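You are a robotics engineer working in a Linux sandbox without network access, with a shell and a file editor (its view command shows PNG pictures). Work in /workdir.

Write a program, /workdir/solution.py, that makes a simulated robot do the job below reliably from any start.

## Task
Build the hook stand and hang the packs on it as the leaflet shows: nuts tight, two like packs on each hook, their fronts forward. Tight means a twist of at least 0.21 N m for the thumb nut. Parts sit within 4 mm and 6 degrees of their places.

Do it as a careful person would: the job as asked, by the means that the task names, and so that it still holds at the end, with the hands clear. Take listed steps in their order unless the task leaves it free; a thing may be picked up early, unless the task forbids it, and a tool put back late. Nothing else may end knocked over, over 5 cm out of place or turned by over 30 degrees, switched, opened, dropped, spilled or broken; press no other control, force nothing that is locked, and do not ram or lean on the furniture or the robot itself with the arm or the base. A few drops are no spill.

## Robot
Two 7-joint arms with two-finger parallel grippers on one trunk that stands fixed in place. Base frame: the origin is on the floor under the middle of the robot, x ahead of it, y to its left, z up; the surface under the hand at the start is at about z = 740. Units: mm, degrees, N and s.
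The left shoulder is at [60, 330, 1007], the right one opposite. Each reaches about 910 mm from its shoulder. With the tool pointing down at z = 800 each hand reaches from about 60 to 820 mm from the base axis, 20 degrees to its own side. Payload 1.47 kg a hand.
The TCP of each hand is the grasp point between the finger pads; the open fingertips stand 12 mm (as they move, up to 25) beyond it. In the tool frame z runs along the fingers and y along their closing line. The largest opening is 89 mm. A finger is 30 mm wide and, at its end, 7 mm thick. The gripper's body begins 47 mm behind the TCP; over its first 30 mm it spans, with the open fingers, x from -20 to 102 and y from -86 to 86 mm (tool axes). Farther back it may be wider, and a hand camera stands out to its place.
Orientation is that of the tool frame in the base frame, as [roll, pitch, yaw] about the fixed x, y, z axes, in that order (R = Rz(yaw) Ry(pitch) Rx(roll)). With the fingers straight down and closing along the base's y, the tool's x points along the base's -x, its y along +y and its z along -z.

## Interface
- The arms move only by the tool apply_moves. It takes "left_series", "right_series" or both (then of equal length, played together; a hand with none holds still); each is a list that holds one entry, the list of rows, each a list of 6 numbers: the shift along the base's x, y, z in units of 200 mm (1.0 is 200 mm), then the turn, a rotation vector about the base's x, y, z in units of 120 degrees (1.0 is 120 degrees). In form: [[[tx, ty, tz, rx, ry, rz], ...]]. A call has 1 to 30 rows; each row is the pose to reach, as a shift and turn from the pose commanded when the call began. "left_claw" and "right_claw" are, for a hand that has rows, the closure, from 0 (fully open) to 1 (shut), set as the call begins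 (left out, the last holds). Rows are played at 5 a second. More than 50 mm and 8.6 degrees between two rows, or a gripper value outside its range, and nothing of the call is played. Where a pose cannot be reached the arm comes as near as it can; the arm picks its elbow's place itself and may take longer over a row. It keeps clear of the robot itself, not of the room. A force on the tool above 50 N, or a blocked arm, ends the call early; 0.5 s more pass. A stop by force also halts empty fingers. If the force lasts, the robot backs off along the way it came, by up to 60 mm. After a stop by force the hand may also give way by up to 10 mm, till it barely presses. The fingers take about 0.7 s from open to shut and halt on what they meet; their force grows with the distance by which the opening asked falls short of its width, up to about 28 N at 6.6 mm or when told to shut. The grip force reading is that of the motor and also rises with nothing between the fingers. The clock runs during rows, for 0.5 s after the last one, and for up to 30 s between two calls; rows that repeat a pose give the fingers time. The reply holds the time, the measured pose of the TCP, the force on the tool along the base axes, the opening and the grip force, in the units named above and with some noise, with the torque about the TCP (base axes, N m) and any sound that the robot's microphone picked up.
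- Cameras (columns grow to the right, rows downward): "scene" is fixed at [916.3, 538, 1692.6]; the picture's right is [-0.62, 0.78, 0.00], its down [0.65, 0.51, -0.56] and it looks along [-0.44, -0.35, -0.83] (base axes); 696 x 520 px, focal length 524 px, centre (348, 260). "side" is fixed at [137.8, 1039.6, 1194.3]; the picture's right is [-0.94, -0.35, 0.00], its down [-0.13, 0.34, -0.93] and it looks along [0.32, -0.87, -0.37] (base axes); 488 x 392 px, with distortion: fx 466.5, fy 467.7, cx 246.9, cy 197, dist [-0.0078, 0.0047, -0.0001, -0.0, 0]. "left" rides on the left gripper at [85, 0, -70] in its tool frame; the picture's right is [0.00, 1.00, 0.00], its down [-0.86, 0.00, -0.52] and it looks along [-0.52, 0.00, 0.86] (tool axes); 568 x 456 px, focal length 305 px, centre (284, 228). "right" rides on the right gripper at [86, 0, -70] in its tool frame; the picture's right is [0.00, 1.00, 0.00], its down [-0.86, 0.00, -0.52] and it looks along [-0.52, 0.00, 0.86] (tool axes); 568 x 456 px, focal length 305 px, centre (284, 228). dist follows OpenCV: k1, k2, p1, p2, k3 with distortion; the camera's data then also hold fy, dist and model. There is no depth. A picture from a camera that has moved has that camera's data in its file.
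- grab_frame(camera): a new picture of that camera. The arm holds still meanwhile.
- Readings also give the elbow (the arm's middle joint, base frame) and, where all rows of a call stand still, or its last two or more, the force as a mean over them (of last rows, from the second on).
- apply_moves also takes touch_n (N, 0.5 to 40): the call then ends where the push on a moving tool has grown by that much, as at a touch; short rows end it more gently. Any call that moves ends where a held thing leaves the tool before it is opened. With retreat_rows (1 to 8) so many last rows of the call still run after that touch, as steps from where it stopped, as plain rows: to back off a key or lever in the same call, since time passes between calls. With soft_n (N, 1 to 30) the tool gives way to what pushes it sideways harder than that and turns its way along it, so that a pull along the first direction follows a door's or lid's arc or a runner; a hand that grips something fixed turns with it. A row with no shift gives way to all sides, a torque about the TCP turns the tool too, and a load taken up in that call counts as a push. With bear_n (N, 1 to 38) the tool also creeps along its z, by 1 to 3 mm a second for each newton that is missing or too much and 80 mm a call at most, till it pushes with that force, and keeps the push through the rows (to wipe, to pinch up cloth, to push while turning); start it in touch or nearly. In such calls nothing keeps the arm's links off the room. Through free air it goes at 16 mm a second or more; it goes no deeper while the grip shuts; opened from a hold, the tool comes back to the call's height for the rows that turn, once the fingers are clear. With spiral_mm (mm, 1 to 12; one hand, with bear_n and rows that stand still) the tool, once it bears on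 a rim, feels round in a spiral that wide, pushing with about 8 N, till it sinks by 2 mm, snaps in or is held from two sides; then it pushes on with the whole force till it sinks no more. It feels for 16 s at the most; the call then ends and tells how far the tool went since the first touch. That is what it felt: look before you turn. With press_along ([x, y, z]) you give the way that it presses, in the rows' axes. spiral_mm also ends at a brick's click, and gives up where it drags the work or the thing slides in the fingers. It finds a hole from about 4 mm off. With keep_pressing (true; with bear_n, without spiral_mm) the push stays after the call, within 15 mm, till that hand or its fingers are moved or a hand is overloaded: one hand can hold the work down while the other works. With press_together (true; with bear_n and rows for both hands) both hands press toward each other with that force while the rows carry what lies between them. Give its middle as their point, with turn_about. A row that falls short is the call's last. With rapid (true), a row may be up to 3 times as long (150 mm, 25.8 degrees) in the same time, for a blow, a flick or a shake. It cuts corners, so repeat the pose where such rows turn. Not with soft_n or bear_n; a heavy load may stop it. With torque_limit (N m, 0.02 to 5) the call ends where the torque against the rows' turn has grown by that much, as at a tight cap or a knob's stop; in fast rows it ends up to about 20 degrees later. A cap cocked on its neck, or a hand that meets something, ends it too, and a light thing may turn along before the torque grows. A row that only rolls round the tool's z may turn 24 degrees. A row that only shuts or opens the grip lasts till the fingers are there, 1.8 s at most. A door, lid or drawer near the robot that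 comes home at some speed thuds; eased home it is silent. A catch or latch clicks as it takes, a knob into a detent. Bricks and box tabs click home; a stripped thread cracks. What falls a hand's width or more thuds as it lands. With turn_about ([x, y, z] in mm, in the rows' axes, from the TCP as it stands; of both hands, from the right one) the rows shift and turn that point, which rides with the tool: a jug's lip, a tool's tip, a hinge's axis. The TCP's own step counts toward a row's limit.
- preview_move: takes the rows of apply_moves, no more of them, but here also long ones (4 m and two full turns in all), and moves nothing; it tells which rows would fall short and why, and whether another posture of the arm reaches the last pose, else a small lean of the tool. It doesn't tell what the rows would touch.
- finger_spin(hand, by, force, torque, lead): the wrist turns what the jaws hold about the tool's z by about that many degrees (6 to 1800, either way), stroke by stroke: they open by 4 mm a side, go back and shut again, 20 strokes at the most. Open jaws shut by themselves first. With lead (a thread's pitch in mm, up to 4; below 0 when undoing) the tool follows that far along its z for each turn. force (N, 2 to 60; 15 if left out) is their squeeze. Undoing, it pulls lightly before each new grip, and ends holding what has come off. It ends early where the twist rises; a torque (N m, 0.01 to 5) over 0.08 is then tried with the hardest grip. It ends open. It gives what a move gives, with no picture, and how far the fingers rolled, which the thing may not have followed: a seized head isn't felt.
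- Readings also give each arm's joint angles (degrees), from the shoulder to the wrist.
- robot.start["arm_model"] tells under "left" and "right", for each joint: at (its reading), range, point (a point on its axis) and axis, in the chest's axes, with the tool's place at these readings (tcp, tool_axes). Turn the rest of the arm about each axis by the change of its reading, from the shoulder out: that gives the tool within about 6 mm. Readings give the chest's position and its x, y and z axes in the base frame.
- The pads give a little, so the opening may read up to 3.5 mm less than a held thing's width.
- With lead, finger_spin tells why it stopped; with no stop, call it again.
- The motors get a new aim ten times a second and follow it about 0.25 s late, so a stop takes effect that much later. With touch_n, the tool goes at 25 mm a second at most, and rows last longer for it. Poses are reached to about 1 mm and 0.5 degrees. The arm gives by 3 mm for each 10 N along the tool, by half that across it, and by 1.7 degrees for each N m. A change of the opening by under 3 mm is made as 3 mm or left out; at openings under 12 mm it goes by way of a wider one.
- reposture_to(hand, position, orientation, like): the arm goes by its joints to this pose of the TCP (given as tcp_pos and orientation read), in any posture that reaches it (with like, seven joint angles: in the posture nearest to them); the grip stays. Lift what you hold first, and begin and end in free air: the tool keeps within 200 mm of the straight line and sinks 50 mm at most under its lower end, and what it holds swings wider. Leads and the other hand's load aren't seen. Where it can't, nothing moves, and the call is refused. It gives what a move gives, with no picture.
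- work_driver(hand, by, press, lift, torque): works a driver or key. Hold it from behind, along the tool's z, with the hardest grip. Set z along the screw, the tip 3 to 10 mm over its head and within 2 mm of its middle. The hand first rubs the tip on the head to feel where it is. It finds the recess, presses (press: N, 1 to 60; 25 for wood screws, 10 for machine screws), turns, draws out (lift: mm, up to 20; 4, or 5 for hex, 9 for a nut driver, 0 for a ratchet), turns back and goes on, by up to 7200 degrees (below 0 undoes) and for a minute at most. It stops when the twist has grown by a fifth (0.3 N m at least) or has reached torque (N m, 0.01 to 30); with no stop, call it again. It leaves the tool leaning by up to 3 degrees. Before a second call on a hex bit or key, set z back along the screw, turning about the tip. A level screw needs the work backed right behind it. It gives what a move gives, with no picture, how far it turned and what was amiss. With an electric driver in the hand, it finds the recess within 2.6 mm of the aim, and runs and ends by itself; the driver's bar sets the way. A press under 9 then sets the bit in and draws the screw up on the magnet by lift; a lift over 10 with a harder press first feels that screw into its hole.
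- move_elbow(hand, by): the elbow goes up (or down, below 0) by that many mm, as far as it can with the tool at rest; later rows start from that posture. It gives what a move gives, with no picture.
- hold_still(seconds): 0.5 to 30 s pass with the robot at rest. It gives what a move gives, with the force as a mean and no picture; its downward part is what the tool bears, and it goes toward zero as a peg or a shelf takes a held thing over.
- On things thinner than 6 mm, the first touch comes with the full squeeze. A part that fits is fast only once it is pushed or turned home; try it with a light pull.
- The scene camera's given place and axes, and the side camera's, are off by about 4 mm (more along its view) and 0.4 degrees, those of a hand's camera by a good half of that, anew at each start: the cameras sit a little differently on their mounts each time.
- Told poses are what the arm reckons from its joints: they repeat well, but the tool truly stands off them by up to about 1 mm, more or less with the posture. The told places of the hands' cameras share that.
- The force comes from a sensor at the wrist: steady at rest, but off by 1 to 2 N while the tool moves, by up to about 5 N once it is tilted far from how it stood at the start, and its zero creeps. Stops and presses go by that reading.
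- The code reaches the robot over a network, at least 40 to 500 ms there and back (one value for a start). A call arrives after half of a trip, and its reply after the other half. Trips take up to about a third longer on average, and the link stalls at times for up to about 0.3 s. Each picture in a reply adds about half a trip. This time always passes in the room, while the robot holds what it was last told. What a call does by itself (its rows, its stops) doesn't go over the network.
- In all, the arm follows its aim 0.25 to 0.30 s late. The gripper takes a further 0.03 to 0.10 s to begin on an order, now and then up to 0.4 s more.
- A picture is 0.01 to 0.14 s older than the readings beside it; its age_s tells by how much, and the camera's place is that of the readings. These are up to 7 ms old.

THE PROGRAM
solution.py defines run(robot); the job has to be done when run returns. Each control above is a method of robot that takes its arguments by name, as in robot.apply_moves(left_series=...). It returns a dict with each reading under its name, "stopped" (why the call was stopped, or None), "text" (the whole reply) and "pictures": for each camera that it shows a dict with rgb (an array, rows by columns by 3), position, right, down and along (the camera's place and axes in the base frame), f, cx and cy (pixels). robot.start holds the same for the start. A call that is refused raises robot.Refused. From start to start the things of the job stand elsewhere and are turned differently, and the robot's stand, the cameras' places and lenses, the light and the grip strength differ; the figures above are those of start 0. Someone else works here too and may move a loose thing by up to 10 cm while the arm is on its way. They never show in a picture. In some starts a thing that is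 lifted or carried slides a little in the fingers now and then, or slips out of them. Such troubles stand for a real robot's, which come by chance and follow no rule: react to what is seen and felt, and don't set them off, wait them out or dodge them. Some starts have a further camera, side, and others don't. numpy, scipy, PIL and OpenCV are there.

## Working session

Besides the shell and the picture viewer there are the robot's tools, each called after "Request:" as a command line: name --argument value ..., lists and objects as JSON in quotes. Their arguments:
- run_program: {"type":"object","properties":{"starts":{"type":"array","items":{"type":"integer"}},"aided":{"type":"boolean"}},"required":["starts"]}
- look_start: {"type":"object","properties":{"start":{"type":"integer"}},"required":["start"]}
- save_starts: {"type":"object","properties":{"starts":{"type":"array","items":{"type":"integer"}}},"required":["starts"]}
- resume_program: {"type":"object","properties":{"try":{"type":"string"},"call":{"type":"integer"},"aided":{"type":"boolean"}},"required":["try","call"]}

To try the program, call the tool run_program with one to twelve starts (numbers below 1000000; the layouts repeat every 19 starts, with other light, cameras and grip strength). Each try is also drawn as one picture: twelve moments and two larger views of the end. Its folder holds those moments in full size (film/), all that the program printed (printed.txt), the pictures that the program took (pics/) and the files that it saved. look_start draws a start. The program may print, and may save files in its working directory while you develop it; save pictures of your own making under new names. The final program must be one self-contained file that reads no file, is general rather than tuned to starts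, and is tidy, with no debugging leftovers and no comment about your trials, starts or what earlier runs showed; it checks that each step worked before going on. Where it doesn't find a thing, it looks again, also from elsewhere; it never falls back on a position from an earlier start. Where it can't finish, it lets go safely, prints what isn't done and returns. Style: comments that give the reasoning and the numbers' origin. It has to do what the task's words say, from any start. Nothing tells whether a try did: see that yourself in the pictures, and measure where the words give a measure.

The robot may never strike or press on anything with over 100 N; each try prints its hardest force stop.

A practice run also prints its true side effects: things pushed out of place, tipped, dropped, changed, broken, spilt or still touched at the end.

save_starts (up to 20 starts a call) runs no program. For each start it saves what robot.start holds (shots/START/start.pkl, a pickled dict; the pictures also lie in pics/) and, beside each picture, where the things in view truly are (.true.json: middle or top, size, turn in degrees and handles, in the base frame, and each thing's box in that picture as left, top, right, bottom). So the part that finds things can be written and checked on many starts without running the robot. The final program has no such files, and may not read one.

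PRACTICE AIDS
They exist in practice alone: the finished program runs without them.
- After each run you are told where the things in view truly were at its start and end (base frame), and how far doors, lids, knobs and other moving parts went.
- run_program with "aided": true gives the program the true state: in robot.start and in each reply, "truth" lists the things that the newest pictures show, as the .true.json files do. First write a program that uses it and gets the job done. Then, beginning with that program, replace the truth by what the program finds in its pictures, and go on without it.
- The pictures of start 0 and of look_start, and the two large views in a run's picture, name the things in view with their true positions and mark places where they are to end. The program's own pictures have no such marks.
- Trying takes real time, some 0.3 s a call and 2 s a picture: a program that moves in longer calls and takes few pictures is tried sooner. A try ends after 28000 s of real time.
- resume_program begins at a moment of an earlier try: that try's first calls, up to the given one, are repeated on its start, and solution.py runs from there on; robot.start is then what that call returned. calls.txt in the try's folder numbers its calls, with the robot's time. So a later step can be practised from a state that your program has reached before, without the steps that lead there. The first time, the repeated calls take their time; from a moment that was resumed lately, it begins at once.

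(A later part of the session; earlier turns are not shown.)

```bash
cd /workdir && cat src/a_geom.py src/b_parts.py
```

```text
import itertools

import cv2
import numpy as np
from scipy import ndimage
from scipy.spatial.transform import Rotation

EX, EY, EZ = np.eye(3)


# ---------------------------------------------------------------- poses (4 x 4 matrices, mm, degrees)

def turn(axis, degrees):
    return Rotation.from_rotvec(np.asarray(axis, float) * degrees, degrees=True).as_matrix()


def pose(p=(0, 0, 0), R=None):
    T = np.eye(4)
    T[:3, 3] = p
    if R is not None:
        T[:3, :3] = R
    return T


def flat_pose(x, y, z, yaw):
    return pose((x, y, z), turn(EZ, yaw))


def inv(T):
    return pose(-T[:3, :3].T @ T[:3, 3], T[:3, :3].T)


def carry(T, P):
    """Points of a frame, given in the frame around it."""
    return np.asarray(P, float) @ T[:3, :3].T + T[:3, 3]


def shifted(T, d):
    return pose(T[:3, 3] + d, T[:3, :3])


def turned(T, R, about):
    return pose(about + R @ (T[:3, 3] - about), R @ T[:3, :3])


def rotvec(R):
    return Rotation.from_matrix(R).as_rotvec(degrees=True)


def from_rotvec(v):
    return Rotation.from_rotvec(v, degrees=True).as_matrix()


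def norm(v):
    return np.linalg.norm(v, axis=-1)


def unit(v):
    v = np.asarray(v, float)
    return v / np.maximum(norm(v)[..., None], 1e-9)


def wrap(a, period=360.0):
    return (a + period / 2) % period - period / 2


def heading(v):
    return np.degrees(np.arctan2(v[1], v[0]))


def angle(a, b):
    return np.degrees(np.arccos(np.clip(unit(a) @ unit(b), -1, 1)))


def yaw_of(T):
    return heading(T[:3, 0])


def tilt_of(T):
    return angle(T[:3, 2], EZ)


def apart(A, B):
    """Distance and angle between two poses."""
    return norm(A[:3, 3] - B[:3, 3]), norm(rotvec(A[:3, :3] @ B[:3, :3].T))


# ---------------------------------------------------------------- shapes

class Solid:
    """A convex prism: a counter-clockwise outline drawn out from z0 to z1, in the frame T."""

    def __init__(self, outline, z0, z1, T=np.eye(4), smooth=False):
        outline = np.asarray(outline, float)
        n = len(outline)
        side = unit(np.roll(outline, -1, 0) - outline)
        normals = np.vstack([np.c_[side[:, 1], -side[:, 0], np.zeros(n)], -EZ, EZ])
        self.V = carry(T, np.vstack([np.c_[outline, np.full(n, z)] for z in (z0, z1)]))
        self.N = normals @ T[:3, :3].T
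        self.D = (self.V @ self.N.T).max(0)
        # An edge is (corner, corner, face, face, only seen as an outline).
        self.edges = []
        for i in range(n):
            j = (i + 1) % n
            self.edges += [(i, j, i, n, False), (n + i, n + j, i, n + 1, False), (j, n + j, i, j, smooth)]

    def distance(self, P):
        """Lower bound of the distance of points from the solid; below 0 inside."""
        return (P @ self.N.T - self.D).max(-1)

    def entry(self, origin, rays, grow=0.0):
        """Where rays enter the solid, in units of their length; inf where they miss."""
        room = self.D + grow - self.N @ origin
        rate = rays @ self.N.T
        rate = np.where(np.abs(rate) < 1e-9, 1e-9, rate)
        t = room / rate
        near = np.where(rate < 0, t, 0.0).max(-1)
        far = np.where(rate > 0, t, np.inf).min(-1)
        return np.where(near < far, near, np.inf)


def rectangle(x0, x1, y0, y1):
    return [(x0, y0), (x1, y0), (x1, y1), (x0, y1)]


def circle(r, n=16):
    a = np.arange(n) * 2 * np.pi / n
    return np.c_[r * np.cos(a), r * np.sin(a)]


def box(x0, x1, y0, y1, z0, z1):
    return Solid(rectangle(x0, x1, y0, y1), z0, z1)


def rod(a, b, r):
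    a, b = np.asarray(a, float), np.asarray(b, float)
    z = unit(b - a)
    x = unit(np.cross(z, np.eye(3)[np.argmin(np.abs(z))]))
    return Solid(circle(r), 0, norm(b - a), pose(a, np.c_[x, np.cross(z, x), z]), smooth=True)


def drawn(outline, T):
    """Edges of an outline that lies in a face (the x-y plane of T): a print or the rim of a hole."""
    P = carry(T, np.c_[np.asarray(outline, float), np.zeros(len(outline))])
    return [(a, b, T[:3, 2], T[:3, 2], False) for a, b in zip(P, np.roll(P, -1, 0))]


class Shape:
    """Solids, with points strung along all edges that a picture may show."""

    def __init__(self, solids, lines=(), step=2.0, plain=()):
        self.solids = list(solids) + list(plain)
        self.V = np.vstack([s.V for s in self.solids])
        self.middle = (self.V.min(0) + self.V.max(0)) / 2
        self.radius = norm(self.V - self.middle).max()
        edges = [(s.V[a], s.V[b], s.N[f], s.N[g], smooth, s) for s in solids for a, b, f, g, smooth in s.edges]
        rows = []
        for a, b, f, g, smooth, own in edges + [line + (None,) for line in lines]:
            n = max(1, int(round(norm(b - a) / step)))
            P = a + np.outer((np.arange(n) + 0.5) / n, b - a)
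            keep = np.ones(n, bool)
            for other in self.solids if own else ():
                # Where two solids are joined there is no edge.
                if other is not own:
                    keep &= (other.distance(P + 0.2 * f) > 0.01) & (other.distance(P + 0.2 * g) > 0.01)
            rows += [np.r_[p, unit(b - a), f, g, smooth] for p in P[keep]]
        rows = np.array(rows).reshape(-1, 13)
        self.P, self.T, self.F, self.G = (rows[:, i:i + 3] for i in (0, 3, 6, 9))
        self.smooth = rows[:, 12] > 0

    def distance(self, P):
        return np.min([s.distance(P) for s in self.solids], 0)

    def entry(self, T, origin, rays, grow=0.0):
        """As Solid.entry, for the shape standing at T."""
        o, rays = carry(inv(T), origin), rays @ T[:3, :3]
        t = np.full(len(rays), np.inf)
        near = norm(np.cross(self.middle - o, unit(rays))) < self.radius + 2 * max(grow, 0)
        if near.any():
            t[near] = np.min([s.entry(o, rays[near], grow) for s in self.solids], 0)
        return t


# ---------------------------------------------------------------- the parts
# Sizes were measured in hand-camera pictures. In each part's frame z is up from its foot and -y is its front.

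TABLE = 740.0
PLATE = 6.8                      # top of the base plate, on which the posts stand
SOCKET_X, SOCKET_Y, SOCKET_TOP = 146.0, 45.0, 39.0
POST_SHOULDER, POST_TOP = 127.5, 159.0
BAR_TOP = 20.0
HOOK_X = (-99.0, -33.0, 33.0, 99.0)            # middles between the bar's pairs of ribs
SADDLE_ROOF, SADDLE_TOP = 19.3, 32.0
WIRE = np.array([(0, -11.5, 6.3), (0, -71.0, 8.3), (0, -80.5, 13.5)])    # root, bend and tip
WIRE_R = 2.5
NUT_TOP = 18.0
PACK_BOX, PACK_HOLE, HOLE_R = 70.0, 85.7, 6.0
COLOURS = ('pink', 'yellow', 'blue', 'purple')
ROWS = (-23.0, -63.0)            # the two rows of packs, from the bar's middle, as the leaflet's view from above has them
BOARD_TOP, HOLDER_X, RAIL_Y, RAIL_TOP = 8.0, 35.0, -135.0, 36.0

FACING_FRONT = np.c_[EX, EZ, -EY]              # a frame whose x-y plane is a front face
LEAFLET = pose(R=turn(EX, 60))                 # the sheet's plane on its easel
LEAFLET_LABEL = rectangle(48, 155, 19, 34)     # the base's label in the view from above, which is drawn to half size
BASE_LABEL = rectangle(-110, 110, -65, -35.2)
PACK_BACK = np.array([(-25.9, 10.9, 0), (25.9, 10.9, 0), (25.9, 10.9, PACK_BOX), (-25.9, 10.9, PACK_BOX)])


def make_base():
    solids = [box(-161.3, 161.3, -69.5, 69.5, 3, PLATE)]
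    lines = drawn(BASE_LABEL, pose((0, 0, PLATE)))
    for x in (-SOCKET_X, SOCKET_X):
        solids.append(box(x - 12.5, x + 12.5, SOCKET_Y - 12.5, SOCKET_Y + 12.5, PLATE, SOCKET_TOP))
        lines += drawn(rectangle(-10.4, 10.4, -10.4, 10.4), pose((x, SOCKET_Y, SOCKET_TOP)))
    return Shape(solids, lines, 3.0)


def make_bar():
    solids = [box(-154, 154, -7.9, 7.9, 0, BAR_TOP)]
    lines = []
    for x in (-SOCKET_X, SOCKET_X):
        lines += drawn(rectangle(-3.5, 3.5, -3.5, 3.5), pose((x, 0, BAR_TOP)))
    for middle, side in itertools.product(HOOK_X, (-14.5, 14.5)):
        x = middle + side
        rib = [(x - 2.9, BAR_TOP), (x + 2.9, BAR_TOP), (x + 1.1, 24.2), (x - 1.1, 24.2)]
        solids.append(Solid(rib, -7.9, 7.9, pose(R=FACING_FRONT)))
    return Shape(solids, lines, 2.5)


def make_saddle():
    return [box(-9.9, 9.9, -11.4, 11.4, SADDLE_ROOF, 31.7),
            box(-9.9, 9.9, -11.4, -8.6, 0, SADDLE_ROOF), box(-9.9, 9.9, 8.6, 11.4, 0, SADDLE_ROOF)]


def make_pack():
    lines = []
    for side in (0, 180):
        lines += drawn(circle(HOLE_R) + (0, PACK_HOLE), pose(R=turn(EZ, side)) @ pose((0, -1, 0), FACING_FRONT))
    return Shape([box(-25.9, 25.9, -10.9, 10.9, 0, PACK_BOX), box(-18.9, 18.9, -1, 1, PACK_BOX, 98.5)], lines)


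def make_board():
    """The fixed board on which the posts come, with their two holders, a rail and two pins."""
    solids = [box(-68, 148, -260, 30, 0, BOARD_TOP), box(-58, 138, RAIL_Y - 7.5, RAIL_Y + 7.5, BOARD_TOP, RAIL_TOP)]
    solids += [box(x - 15, x + 15, -15, 15, BOARD_TOP, RAIL_TOP) for x in (-HOLDER_X, HOLDER_X)]
    return Shape(solids, step=4.0, plain=[rod((108, y, BOARD_TOP), (108, y, 18), 2.5) for y in (0, -62)])


def make_easel():
    body = Solid([(2, 0), (200, 0), (165, 277), (160, 277)], -210, 210, pose(R=np.c_[EY, EZ, EX]))
    lines = sum((drawn(r, LEAFLET) for r in (rectangle(-210, 210, 7, 320), rectangle(22, 181, 17, 85.5), LEAFLET_LABEL)), [])
    return Shape([], lines, 6.0, plain=[body])


BASE, BAR, PACK, BOARD, EASEL = make_base(), make_bar(), make_pack(), make_board(), make_easel()
POST = Shape([box(-8, 8, -8, 8, 0, POST_SHOULDER), rod((0, 0, POST_SHOULDER), (0, 0, POST_TOP), 3)])
SADDLE = Shape(make_saddle(), step=1.5)
# The bright wire mirrors its surroundings, and its edges are only steady from close by.
HOOK = Shape(make_saddle(), step=1.5, plain=[rod(a, b, WIRE_R) for a, b in zip(WIRE, WIRE[1:])])
NEAR_HOOK = Shape(HOOK.solids, step=1.5)
NUT = Shape([rod((0, 0, 5), (0, 0, NUT_TOP), 13.5), rod((0, 0, 0), (0, 0, 5), 9)],
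            drawn(circle(3.2, 12), pose((0, 0, NUT_TOP))) + drawn(circle(3.2, 12), pose(R=turn(EX, 180))), 1.5)


class Kind:
    """A sort of thing.

    marked: its solids that bear the colour it is sought by; ups: the axes that may point up when it lies at rest;
    folds: how often its outline repeats round z; alike: how often the part itself does;
    spots: (points, their face's normal, +1 if they have the colour or -1 if not), which tell its sides apart.
    """

    def __init__(self, name, shape, marked, ups, folds=1, alike=1, spots=()):
        self.name, self.shape, self.marked, self.spots = name, shape, marked, spots
        V = np.vstack([s.V for s in marked])
        self.middle = (V.min(0) + V.max(0)) / 2
        self.radius = norm(V - self.middle).max()
        self.rests = [from_rotvec(unit(np.cross(up, EZ) + 1e-6 * EX) * angle(up, EZ)) for up in ups]
        self.twins = [pose(R=turn(EZ, 360 * i / folds)) for i in range(folds)]
        self.alike = [pose(R=turn(EZ, 360 * i / alike)) for i in range(alike)]

    def resting(self, R, xy, level):
        """The pose with these axes that lies on the level, its middle over xy."""
        return pose(np.r_[xy - (R @ self.middle)[:2], level - (self.shape.V @ R[2]).min()], R)

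    def differ(self, A, B):
        """How far apart two poses look: mm at the middle, and degrees."""
        return norm(carry(A, self.middle) - carry(B, self.middle)), min(apart(A @ S, B)[1] for S in self.twins)


# The bar's ribs are white. A pack's front has its full colour round a white disc, and its back is pale.
RIB_SPOTS = [([(x + d, y, z) for x in HOOK_X for d in (-14.5, 14.5)], normal, sign)
             for y, z, normal, sign in ((0, 22, EZ, -1), (0, 0, -EZ, 1), (-8, 8, -EY, 1), (8, 8, EY, 1))]
FACE_SPOTS = [(list(itertools.product((-21, -18, 18, 21), [11 * side], (18, 48, 52, 55))), side * EY, -side) for side in (-1, 1)]
KINDS = {k.name: k for k in (
    Kind('base', BASE, [Solid(BASE_LABEL, PLATE - 0.5, PLATE)], [EZ]),
    Kind('board', BOARD, BOARD.solids[:4], [EZ]),
    Kind('easel', EASEL, [Solid(LEAFLET_LABEL, -0.5, 0, LEAFLET)], [EZ]),
    Kind('post', POST, POST.solids[:1], [EZ, EX], 4, 4),
    Kind('bar', BAR, BAR.solids[:1], [EZ, -EZ, EY], 2, 2, RIB_SPOTS),
    Kind('nut', NUT, NUT.solids, [EZ, -EZ, EX], 12, 12),
    Kind('hook', HOOK, HOOK.solids[:3], [EZ, -EZ, EX, -EY], 2),
    Kind('pack', PACK, PACK.solids, [EZ, EY, -EY, EX, -EX], 2, 1, FACE_SPOTS))}


class Thing:
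    def __init__(self, kind, colour, T):
        self.kind, self.shape, self.colour, self.T = kind, kind.shape, colour, T
        self.placed = False

    def __str__(self):
        return f'{self.colour} pack' if self.shape is PACK else self.kind.name

    @property
    def middle(self):
        return carry(self.T, self.kind.middle)


# ---------------------------------------------------------------- the hand (tool frame)

OPEN = 89.0
DOWN = np.diag([-1.0, 1.0, -1.0])
# The hand camera's nominal place; the columns are the picture's right, down and along.
MOUNT = pose((85.6, 0, -70), np.c_[EY, unit((-0.856, 0, -0.517)), unit((-0.517, 0, 0.856))])
HANDS = {}


def fingertip(opening):
    """How far the fingertips stand beyond the TCP: they swing on 55 mm links, from 12 mm (open) to 25."""
    return np.sqrt(55.0 ** 2 - (35.5 - (OPEN - opening) / 2) ** 2) - 30.0


def hand_shape(opening):
    """Fingers, links, body, camera and wrist, as measured with the other hand's camera."""
    w = int(round(opening))
    if w not in HANDS:
        tip, y = fingertip(w), w / 2
        knuckle = (np.interp(w, (0, 18, 56, 89), (52, 60, 76, 87)), np.interp(w, (0, 18, 56, 89), (-40, -43, -55, -68)))
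        link = [(y + 1, tip - 43), (min(y, 30), -60), (50, -86), (knuckle[0], knuckle[1] - 6), knuckle, (y + 13, tip - 42)]
        link = cv2.convexHull(np.float32(link))[:, 0]
        solids = []
        for side in (0, 180):
            T = pose(R=turn(EZ, side))
            solids += [Solid(rectangle(-15, 15, y, y + 7), tip - 43, tip, T),
                       Solid(rectangle(-15, 15, y + 7, y + 13), tip - 43, tip - 11, T),
                       Solid(link, -14, 14, T @ pose(R=np.c_[EY, EZ, EX]))]
        solids += [Solid([(-38, -150), (38, -150), (27, -47), (-27, -47)], -53, 53, pose(R=FACING_FRONT)),
                   box(-57, -30, -27, 27, -120, -80), Solid(circle(52, 8), -260, -150),
                   Solid([(35, -130), (103, -88), (103, -54), (72, -54), (35, -115)], -16, 16, pose(R=FACING_FRONT))]
        HANDS[w] = Shape(solids, step=4.0), Shape(solids[:7], step=50.0)
    return HANDS[w]
```

```bash
cd /workdir && cat src/c_fit.py src/e_arm.py
```

```text
# ---------------------------------------------------------------- pictures, and fitting shapes to their edges

class Camera:
    """What has been learnt about one hand's camera: its place on the hand and its colour cast."""

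    def __init__(self):
        self.mount = MOUNT.copy()
        self.table = None


class View:
    """One picture of a hand camera."""

    def __init__(self, camera, picture, tcp, opening):
        self.camera, self.rgb, self.opening = camera, picture['rgb'], opening
        self.f = picture['f']
        self.c = np.array([picture['cx'], picture['cy']]) - 0.5
        self.size = np.array(self.rgb.shape[1::-1])
        if 'dist' in picture:
            K = np.array([[self.f, 0, self.c[0]], [0, picture['fy'], self.c[1]], [0, 0, 1]])
            square = np.array([[self.f, 0, self.c[0]], [0, self.f, self.c[1]], [0, 0, 1]])
            self.rgb = cv2.undistort(self.rgb, K, np.asarray(picture['dist'], float), None, square)
        # The place is taken from the TCP, so that what is seen and where the hand goes share one error.
        axes = Rotation.from_matrix(np.c_[picture['right'], picture['down'], picture['along']]).as_matrix()
        self.tool = pose(tcp, axes @ MOUNT[:3, :3].T)
        self.hand = hand_shape(opening)[1]
        # The root evens out the grain between dark and bright places.
        self.image = cv2.GaussianBlur(16 * np.sqrt(self.rgb.astype(np.float32) + 4), (0, 0), 0.6)
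        self.maps = {}

    @property
    def T(self):
        return self.tool @ self.camera.mount

    @property
    def origin(self):
        return self.T[:3, 3]

    def project(self, P):
        q = carry(inv(self.T), P)
        return self.c + self.f * q[..., :2] / np.maximum(q[..., 2:], 1.0)

    def rays(self, uv):
        uv = np.asarray(uv, float)
        return np.concatenate([(uv - self.c) / self.f, np.ones_like(uv[..., :1])], -1) @ self.T[:3, :3].T

    def on_level(self, uv, z):
        d = self.rays(uv)
        return self.origin + d * (z - self.origin[2]) / np.minimum(d[..., 2:], -1e-3)

    def sees(self, P, others=(), border=5):
        """Which points lie in the picture, and behind neither the fingers nor the other things."""
        uv = self.project(P)
        ok = ((uv > border) & (uv < self.size - border)).all(1)
        i = np.flatnonzero(ok)
        for shape, T, grow in [(self.hand, self.tool, 1.5)] + [(s, T, 1.0) for s, T in others]:
            hidden = shape.entry(T, self.origin, P[i] - self.origin, grow) < 1
            ok[i[hidden]] = False
            i = i[~hidden]
        return ok

    def edge_points(self, shape, T, others=()):
        """Indices of the shape's edge points that this picture shows."""
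        d = unit(carry(inv(T), self.origin) - shape.P)
        a, b = (d * shape.F).sum(1), (d * shape.G).sum(1)
        i = np.flatnonzero(np.where(shape.smooth, a * b < 0, np.maximum(a, b) > 0.05))
        P = carry(T, shape.P[i])
        ok = self.sees(P, others)
        return i[ok][shape.entry(T, self.origin, P[ok] - self.origin, -0.15) >= 1]

    def find_edges(self, P, tangents, reach):
        """For each point: the normal, the offset (px) of the nearest strong edge along it, and a weight."""
        uv = self.project(P)
        t = unit(self.project(P + 0.1 * tangents) - uv)
        n = np.c_[-t[:, 1], t[:, 0]]
        s = np.arange(-reach - 1.5, reach + 1.6, 0.5)
        line = uv[:, None] + s[:, None] * n[:, None]
        profile = sum(sample(self.image, line + k * t[:, None]) for k in (-1.2, 0, 1.2)) / 3
        slope, s = norm(profile[:, 2:] - profile[:, :-2]), s[1:-1]
        inner = slope[:, 1:-1]
        peaks = inner * (inner >= slope[:, :-2]) * (inner > slope[:, 2:]) * np.exp(-(s[1:-1] / reach) ** 2)
        j, k = peaks.argmax(1) + 1, np.arange(len(P))
        a, b, c = slope[k, j - 1], slope[k, j], slope[k, j + 1]
        # The grain makes slopes of about 3; a plain edge has more than 13.
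        weight = np.clip((b - 3) / 10, 0, 1) * (peaks.max(1) > 0)
        offset = s[j] + 0.25 * (a - c) / np.minimum(a - 2 * b + c, -1e-6)
        return n, np.where(weight > 0, offset, 0), weight

    def edge_terms(self, shape, T, others, reach):
        """Visible edge points, how their offsets change as they move (px/mm), the offsets and the weights."""
        i = self.edge_points(shape, T, others)
        if len(i) < 4:
            return np.zeros((0, 3)), np.zeros((0, 3)), np.zeros(0), np.zeros(0)
        P = carry(T, shape.P[i])
        n, offset, weight = self.find_edges(P, shape.T[i] @ T[:3, :3].T, reach)
        q = carry(inv(self.T), P)
        rate = np.c_[n, -(n * q[:, :2]).sum(1) / q[:, 2]] * self.f / q[:, 2:]
        return P, rate @ self.T[:3, :3].T, offset, weight


def sample(image, uv):
    uv = np.asarray(uv, np.float32)
    return cv2.remap(image, uv[..., 0], uv[..., 1], cv2.INTER_LINEAR, borderMode=cv2.BORDER_REPLICATE)


def jacobian(P, rate, frame):
    """Change of the edge offsets with shifts (mm) and turns (degrees) along the axes of a frame."""
    R = frame[:3, :3]
    return np.c_[rate @ R, np.radians(np.cross(P - frame[:3, 3], rate) @ R)]


def robust_step(J, offset, weight, scale, stiffness, gone):
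    """Least squares that discounts stray edges, with a spring back to where the fit began."""
    x = np.zeros(J.shape[1])
    for k in (3.0, 2.0, 1.0, 1.0, 1.0):
        w = weight / (1 + ((offset - J @ x) / (k * scale)) ** 2)
        x = np.linalg.solve(J.T @ (J * w[:, None]) + np.diag(stiffness), J.T @ (w * offset) - stiffness * gone)
    return x


def moved(T, frame, x):
    R = frame[:3, :3]
    return shifted(turned(T, from_rotvec(R @ x[3:]), frame[:3, 3]), R @ x[:3])


# How far a fit is expected to shift (mm) and turn (degrees) along each axis.
ON_TABLE = (10, 10, 0.01, 0.01, 0.01, 15)
ANY_WAY = (10, 10, 5, 10, 10, 15)
IN_FINGERS = (3, 0.2, 1.5, 0.2, 5, 0.2)
COARSE, FINE = (10, 7, 5, 3, 2, 2), (4, 3, 2, 1.5)


def fit(shape, T, views, freedom=ON_TABLE, others=(), reaches=FINE, axes=np.eye(3)):
    """Moves a shape till its edges lie on those in the pictures. Gives the pose and the share of edges found."""
    # Neighbouring edge points do not err independently, hence the firm spring.
    stiffness = 10 / np.asarray(freedom, float) ** 2
    gone, share = np.zeros(6), 0.0
    for reach in reaches:
        P, rate, offset, weight = map(np.concatenate, zip(*[v.edge_terms(shape, T, others, reach) for v in views]))
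        if len(P) < 10:
            return T, 0.0
        frame = pose(carry(T, shape.middle), axes)
        J = jacobian(P, rate, frame)
        x = robust_step(J, offset, weight, reach / 4, stiffness, gone)
        T, gone = moved(T, frame, x), gone + x
        share = np.mean(np.minimum(2 * weight, 1) * (np.abs(offset - J @ x) < 0.8))
    return T, share


def calibrate(camera, views, T, others=()):
    """Finds the camera's true place on the hand, and the base's pose, from views of the base from all round."""
    stiffness = 1 / np.array([20, 20, 0.02, 0.01, 0.01, 10, 4, 4, 8, 0.5, 0.5, 0.5]) ** 2
    gone = np.zeros(12)
    for reach in (14, 10, 8, 6, 4, 3, 2, 2, 1.5):
        frame = pose(T[:3, 3])
        terms = [v.edge_terms(BASE, T, others, reach) for v in views]
        J = np.vstack([np.c_[jacobian(P, rate, frame), -jacobian(P, rate, v.T)] for v, (P, rate, _, _) in zip(views, terms)])
        offset, weight = (np.concatenate([t[k] for t in terms]) for k in (2, 3))
        x = robust_step(J, offset, weight, reach / 4, stiffness * (30 if reach > 6 else 3), gone)
        T, gone = moved(T, frame, x[:6]), gone + x
        camera.mount = camera.mount @ pose(x[6:9], from_rotvec(x[9:]))
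    return T, np.mean(np.minimum(2 * weight, 1) * (np.abs(offset - J @ x) < 0.8))


# ---------------------------------------------------------------- the arms

class Trouble(Exception):
    """A step did not go as planned."""


def split(R):
    """A tool orientation as a lean from straight down (a rotation vector) and a spin about the vertical."""
    axis = np.cross(-EZ, R[:, 2])
    lean = unit(axis) * angle(-EZ, R[:, 2])
    return lean, heading((from_rotvec(-lean) @ R @ DOWN)[:, 0])


def tool_axes(spin, lean=(0, 0, 0)):
    return from_rotvec(lean) @ turn(EZ, spin) @ DOWN


class Kinematics:
    """The arm's joints, from the model that the robot gives."""

    def __init__(self, model, chest):
        self.at = np.array(model['at'], float)
        self.low, self.high = np.array(model['range'], float).T
        self.points = carry(chest, model['point'])
        self.axes = unit(model['axis']) @ chest[:3, :3].T
        self.cross = np.array([np.cross(np.eye(3), a) for a in self.axes])
        self.tool = chest @ pose(model['tcp'], Rotation.from_matrix(np.transpose(model['tool_axes'])).as_matrix())
        self.shoulder = self.points[0]
        # The first joint's reading when the arm points straight ahead is 0; it may count either way round.
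        self.sense = np.sign(self.axes[0][2])

    def forward(self, q):
        """The tool's pose, and each joint's place and axis."""
        a = np.radians(q - self.at)[:, None, None]
        turns = np.eye(3) + np.sin(a) * self.cross + (1 - np.cos(a)) * (self.cross @ self.cross)
        R, p, points, axes = np.eye(3), np.zeros(3), [], []
        for Q, point, axis in zip(turns, self.points, self.axes):
            points.append(R @ point + p)
            axes.append(R @ axis)
            R = R @ Q
            p = points[-1] - R @ point
        return pose(p, R) @ self.tool, np.array(points), np.array(axes)

    def azimuth(self, p):
        return heading(p - self.shoulder)

    def settle(self, T, q):
        """Joint angles near q that reach T with the elbow as upright as may be, or None."""
        q = np.array(q, float)
        for k in range(40):
            now, points, axes = self.forward(q)
            error = np.r_[(T[:3, 3] - now[:3, 3]) / 300, np.radians(rotvec(T[:3, :3] @ now[:3, :3].T))]
            if norm(error) < 1e-3:
                q[[4, 6]] = wrap(q[[4, 6]])
                return q
            J = np.c_[np.cross(axes, now[:3, 3] - points) / 300, axes].T
            J[:, 2] *= 0.2
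            step = J.T @ np.linalg.solve(J @ J.T + (1e-4 + 0.02 * norm(error)) * np.eye(6), error)
            step[2] *= 0.2
            q += np.degrees(step) * min(1.0, 0.5 / np.abs(step).max())
            q[3] = max(q[3], 30.0)
        return None

    def solve(self, T, margin=8.0):
        """An elbow-up posture for the tool pose that keeps off the joints' ends and the stretched arm, or None."""
        wrist = T[:3, 3] - 247 * T[:3, 2]
        if not 200 < norm(wrist - self.shoulder) < 725:
            return None
        a = self.azimuth(wrist)
        q = self.settle(T, (self.sense * a, 10, 0, 110, 0, 60, self.last_joint(a, split(T[:3, :3])[1])))
        if q is None or q[3] < 40 or np.any(q < self.low + margin) or np.any(q > self.high - margin):
            return None
        return q

    def last_joint(self, azimuth, spin):
        """The last joint is at its end when the camera's side of the hand faces the shoulder."""
        return self.sense * wrap(azimuth - spin - 180)


class Arm:
    def __init__(self, robot, name):
        self.robot, self.name = robot, name
        self.side = 1 if name == 'left' else -1
        start = robot.start
        self.joints = Kinematics(start['arm_model'][name], pose(start['chest position'], np.transpose(start['chest axes'])))
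        self.camera = Camera()
        self.read(start)
        self.aim = self.T.copy()

    def read(self, reply):
        n = self.name
        self.T = pose(reply[n + '_tcp_pos'], Rotation.from_euler('xyz', reply[n + '_orientation'], degrees=True).as_matrix())
        self.q = np.array(reply[n + '_joint angles'], float)
        self.opening = reply[n + '_opening']
        self.force = np.array(reply[n + '_wrist_force'], float)
        self.stopped, self.text = reply['stopped'], reply['text']

    def call(self, tool, **arguments):
        """Any tool that moves this arm by itself."""
        self.read(getattr(self.robot, tool)(hand=self.name, **arguments))
        self.aim = self.T.copy()

    def rows(self, poses):
        return [np.r_[(T[:3, 3] - self.aim[:3, 3]) / 200, rotvec(T[:3, :3] @ self.aim[:3, :3].T) / 120].tolist() for T in poses]

    def play(self, poses, opening=None, **options):
        """One call of apply_moves through these poses."""
        if opening is not None:
            options[self.name + '_claw'] = float(np.clip(1 - opening / OPEN, 0, 1))
        self.read(self.robot.apply_moves(**{self.name + '_series': [self.rows(poses)]}, **options))
        feeling = any(k in options for k in ('bear_n', 'soft_n', 'spiral_mm'))
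        distance, twist = apart(self.T, poses[-1])
        arrived = not self.stopped and distance < 3 and twist < 2
        self.aim = poses[-1].copy() if arrived and not feeling else self.T.copy()
        return arrived

    def steps(self, targets, pace):
        """Straight lines through the targets, cut into rows that the robot accepts."""
        poses, A = [], self.aim
        for B in targets:
            distance, twist = apart(A, B)
            n = int(max(1, np.ceil(distance / pace), np.ceil(twist / 8.0)))
            v = rotvec(B[:3, :3] @ A[:3, :3].T)
            poses += [pose(A[:3, 3] + (B[:3, 3] - A[:3, 3]) * s, from_rotvec(v * s) @ A[:3, :3]) for s in np.arange(1, n + 1) / n]
            A = B
        return poses

    def move(self, *targets, pace=40.0, opening=None, **options):
        """Goes straight to each target in turn, pace mm a row. Tells whether it got there."""
        poses = self.steps(targets, pace)
        poses.append(poses[-1])
        # Rows are turns from the call's first pose, so a call must stay short of half a turn.
        for i in range(0, len(poses), 20):
            if not self.play(poses[i:i + 20], opening, **options):
                return False
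            opening = None
        return True

    def grip(self, opening):
        self.play([self.aim] * 2, opening)

    def sweep(self, goal, q):
        """Poses on a straight way to the goal, spinning the way round that leaves the last joint room."""
        (lean0, spin0), (lean1, spin1) = split(self.aim[:3, :3]), split(goal[:3, :3])
        k = self.joints
        wanted = wrap(k.azimuth(goal[:3, 3]) - k.azimuth(self.aim[:3, 3])) - k.sense * (q[6] - self.q[6])
        spin = wanted + wrap(spin1 - spin0 - wanted)
        a, b = self.aim[:3, 3], goal[:3, 3]
        n = int(max(1, np.ceil(norm(b - a) / 44), np.ceil(np.hypot(spin, norm(lean1 - lean0)) / 7.5)))
        return [pose(a + (b - a) * s, tool_axes(spin0 + spin * s, lean0 + (lean1 - lean0) * s)) for s in np.arange(1, n + 1) / n]

    def reposture(self, T, q):
        try:
            self.call('reposture_to', position=T[:3, 3].tolist(), like=q.tolist(),
                      orientation=Rotation.from_matrix(T[:3, :3]).as_euler('xyz', degrees=True).tolist())
        except self.robot.Refused:
            return False
        return apart(self.T, T)[0] < 5

    def look(self):
        picture = self.robot.grab_frame(camera=self.name)['pictures'][self.name]
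        return View(self.camera, picture, self.T[:3, 3], self.opening)
```

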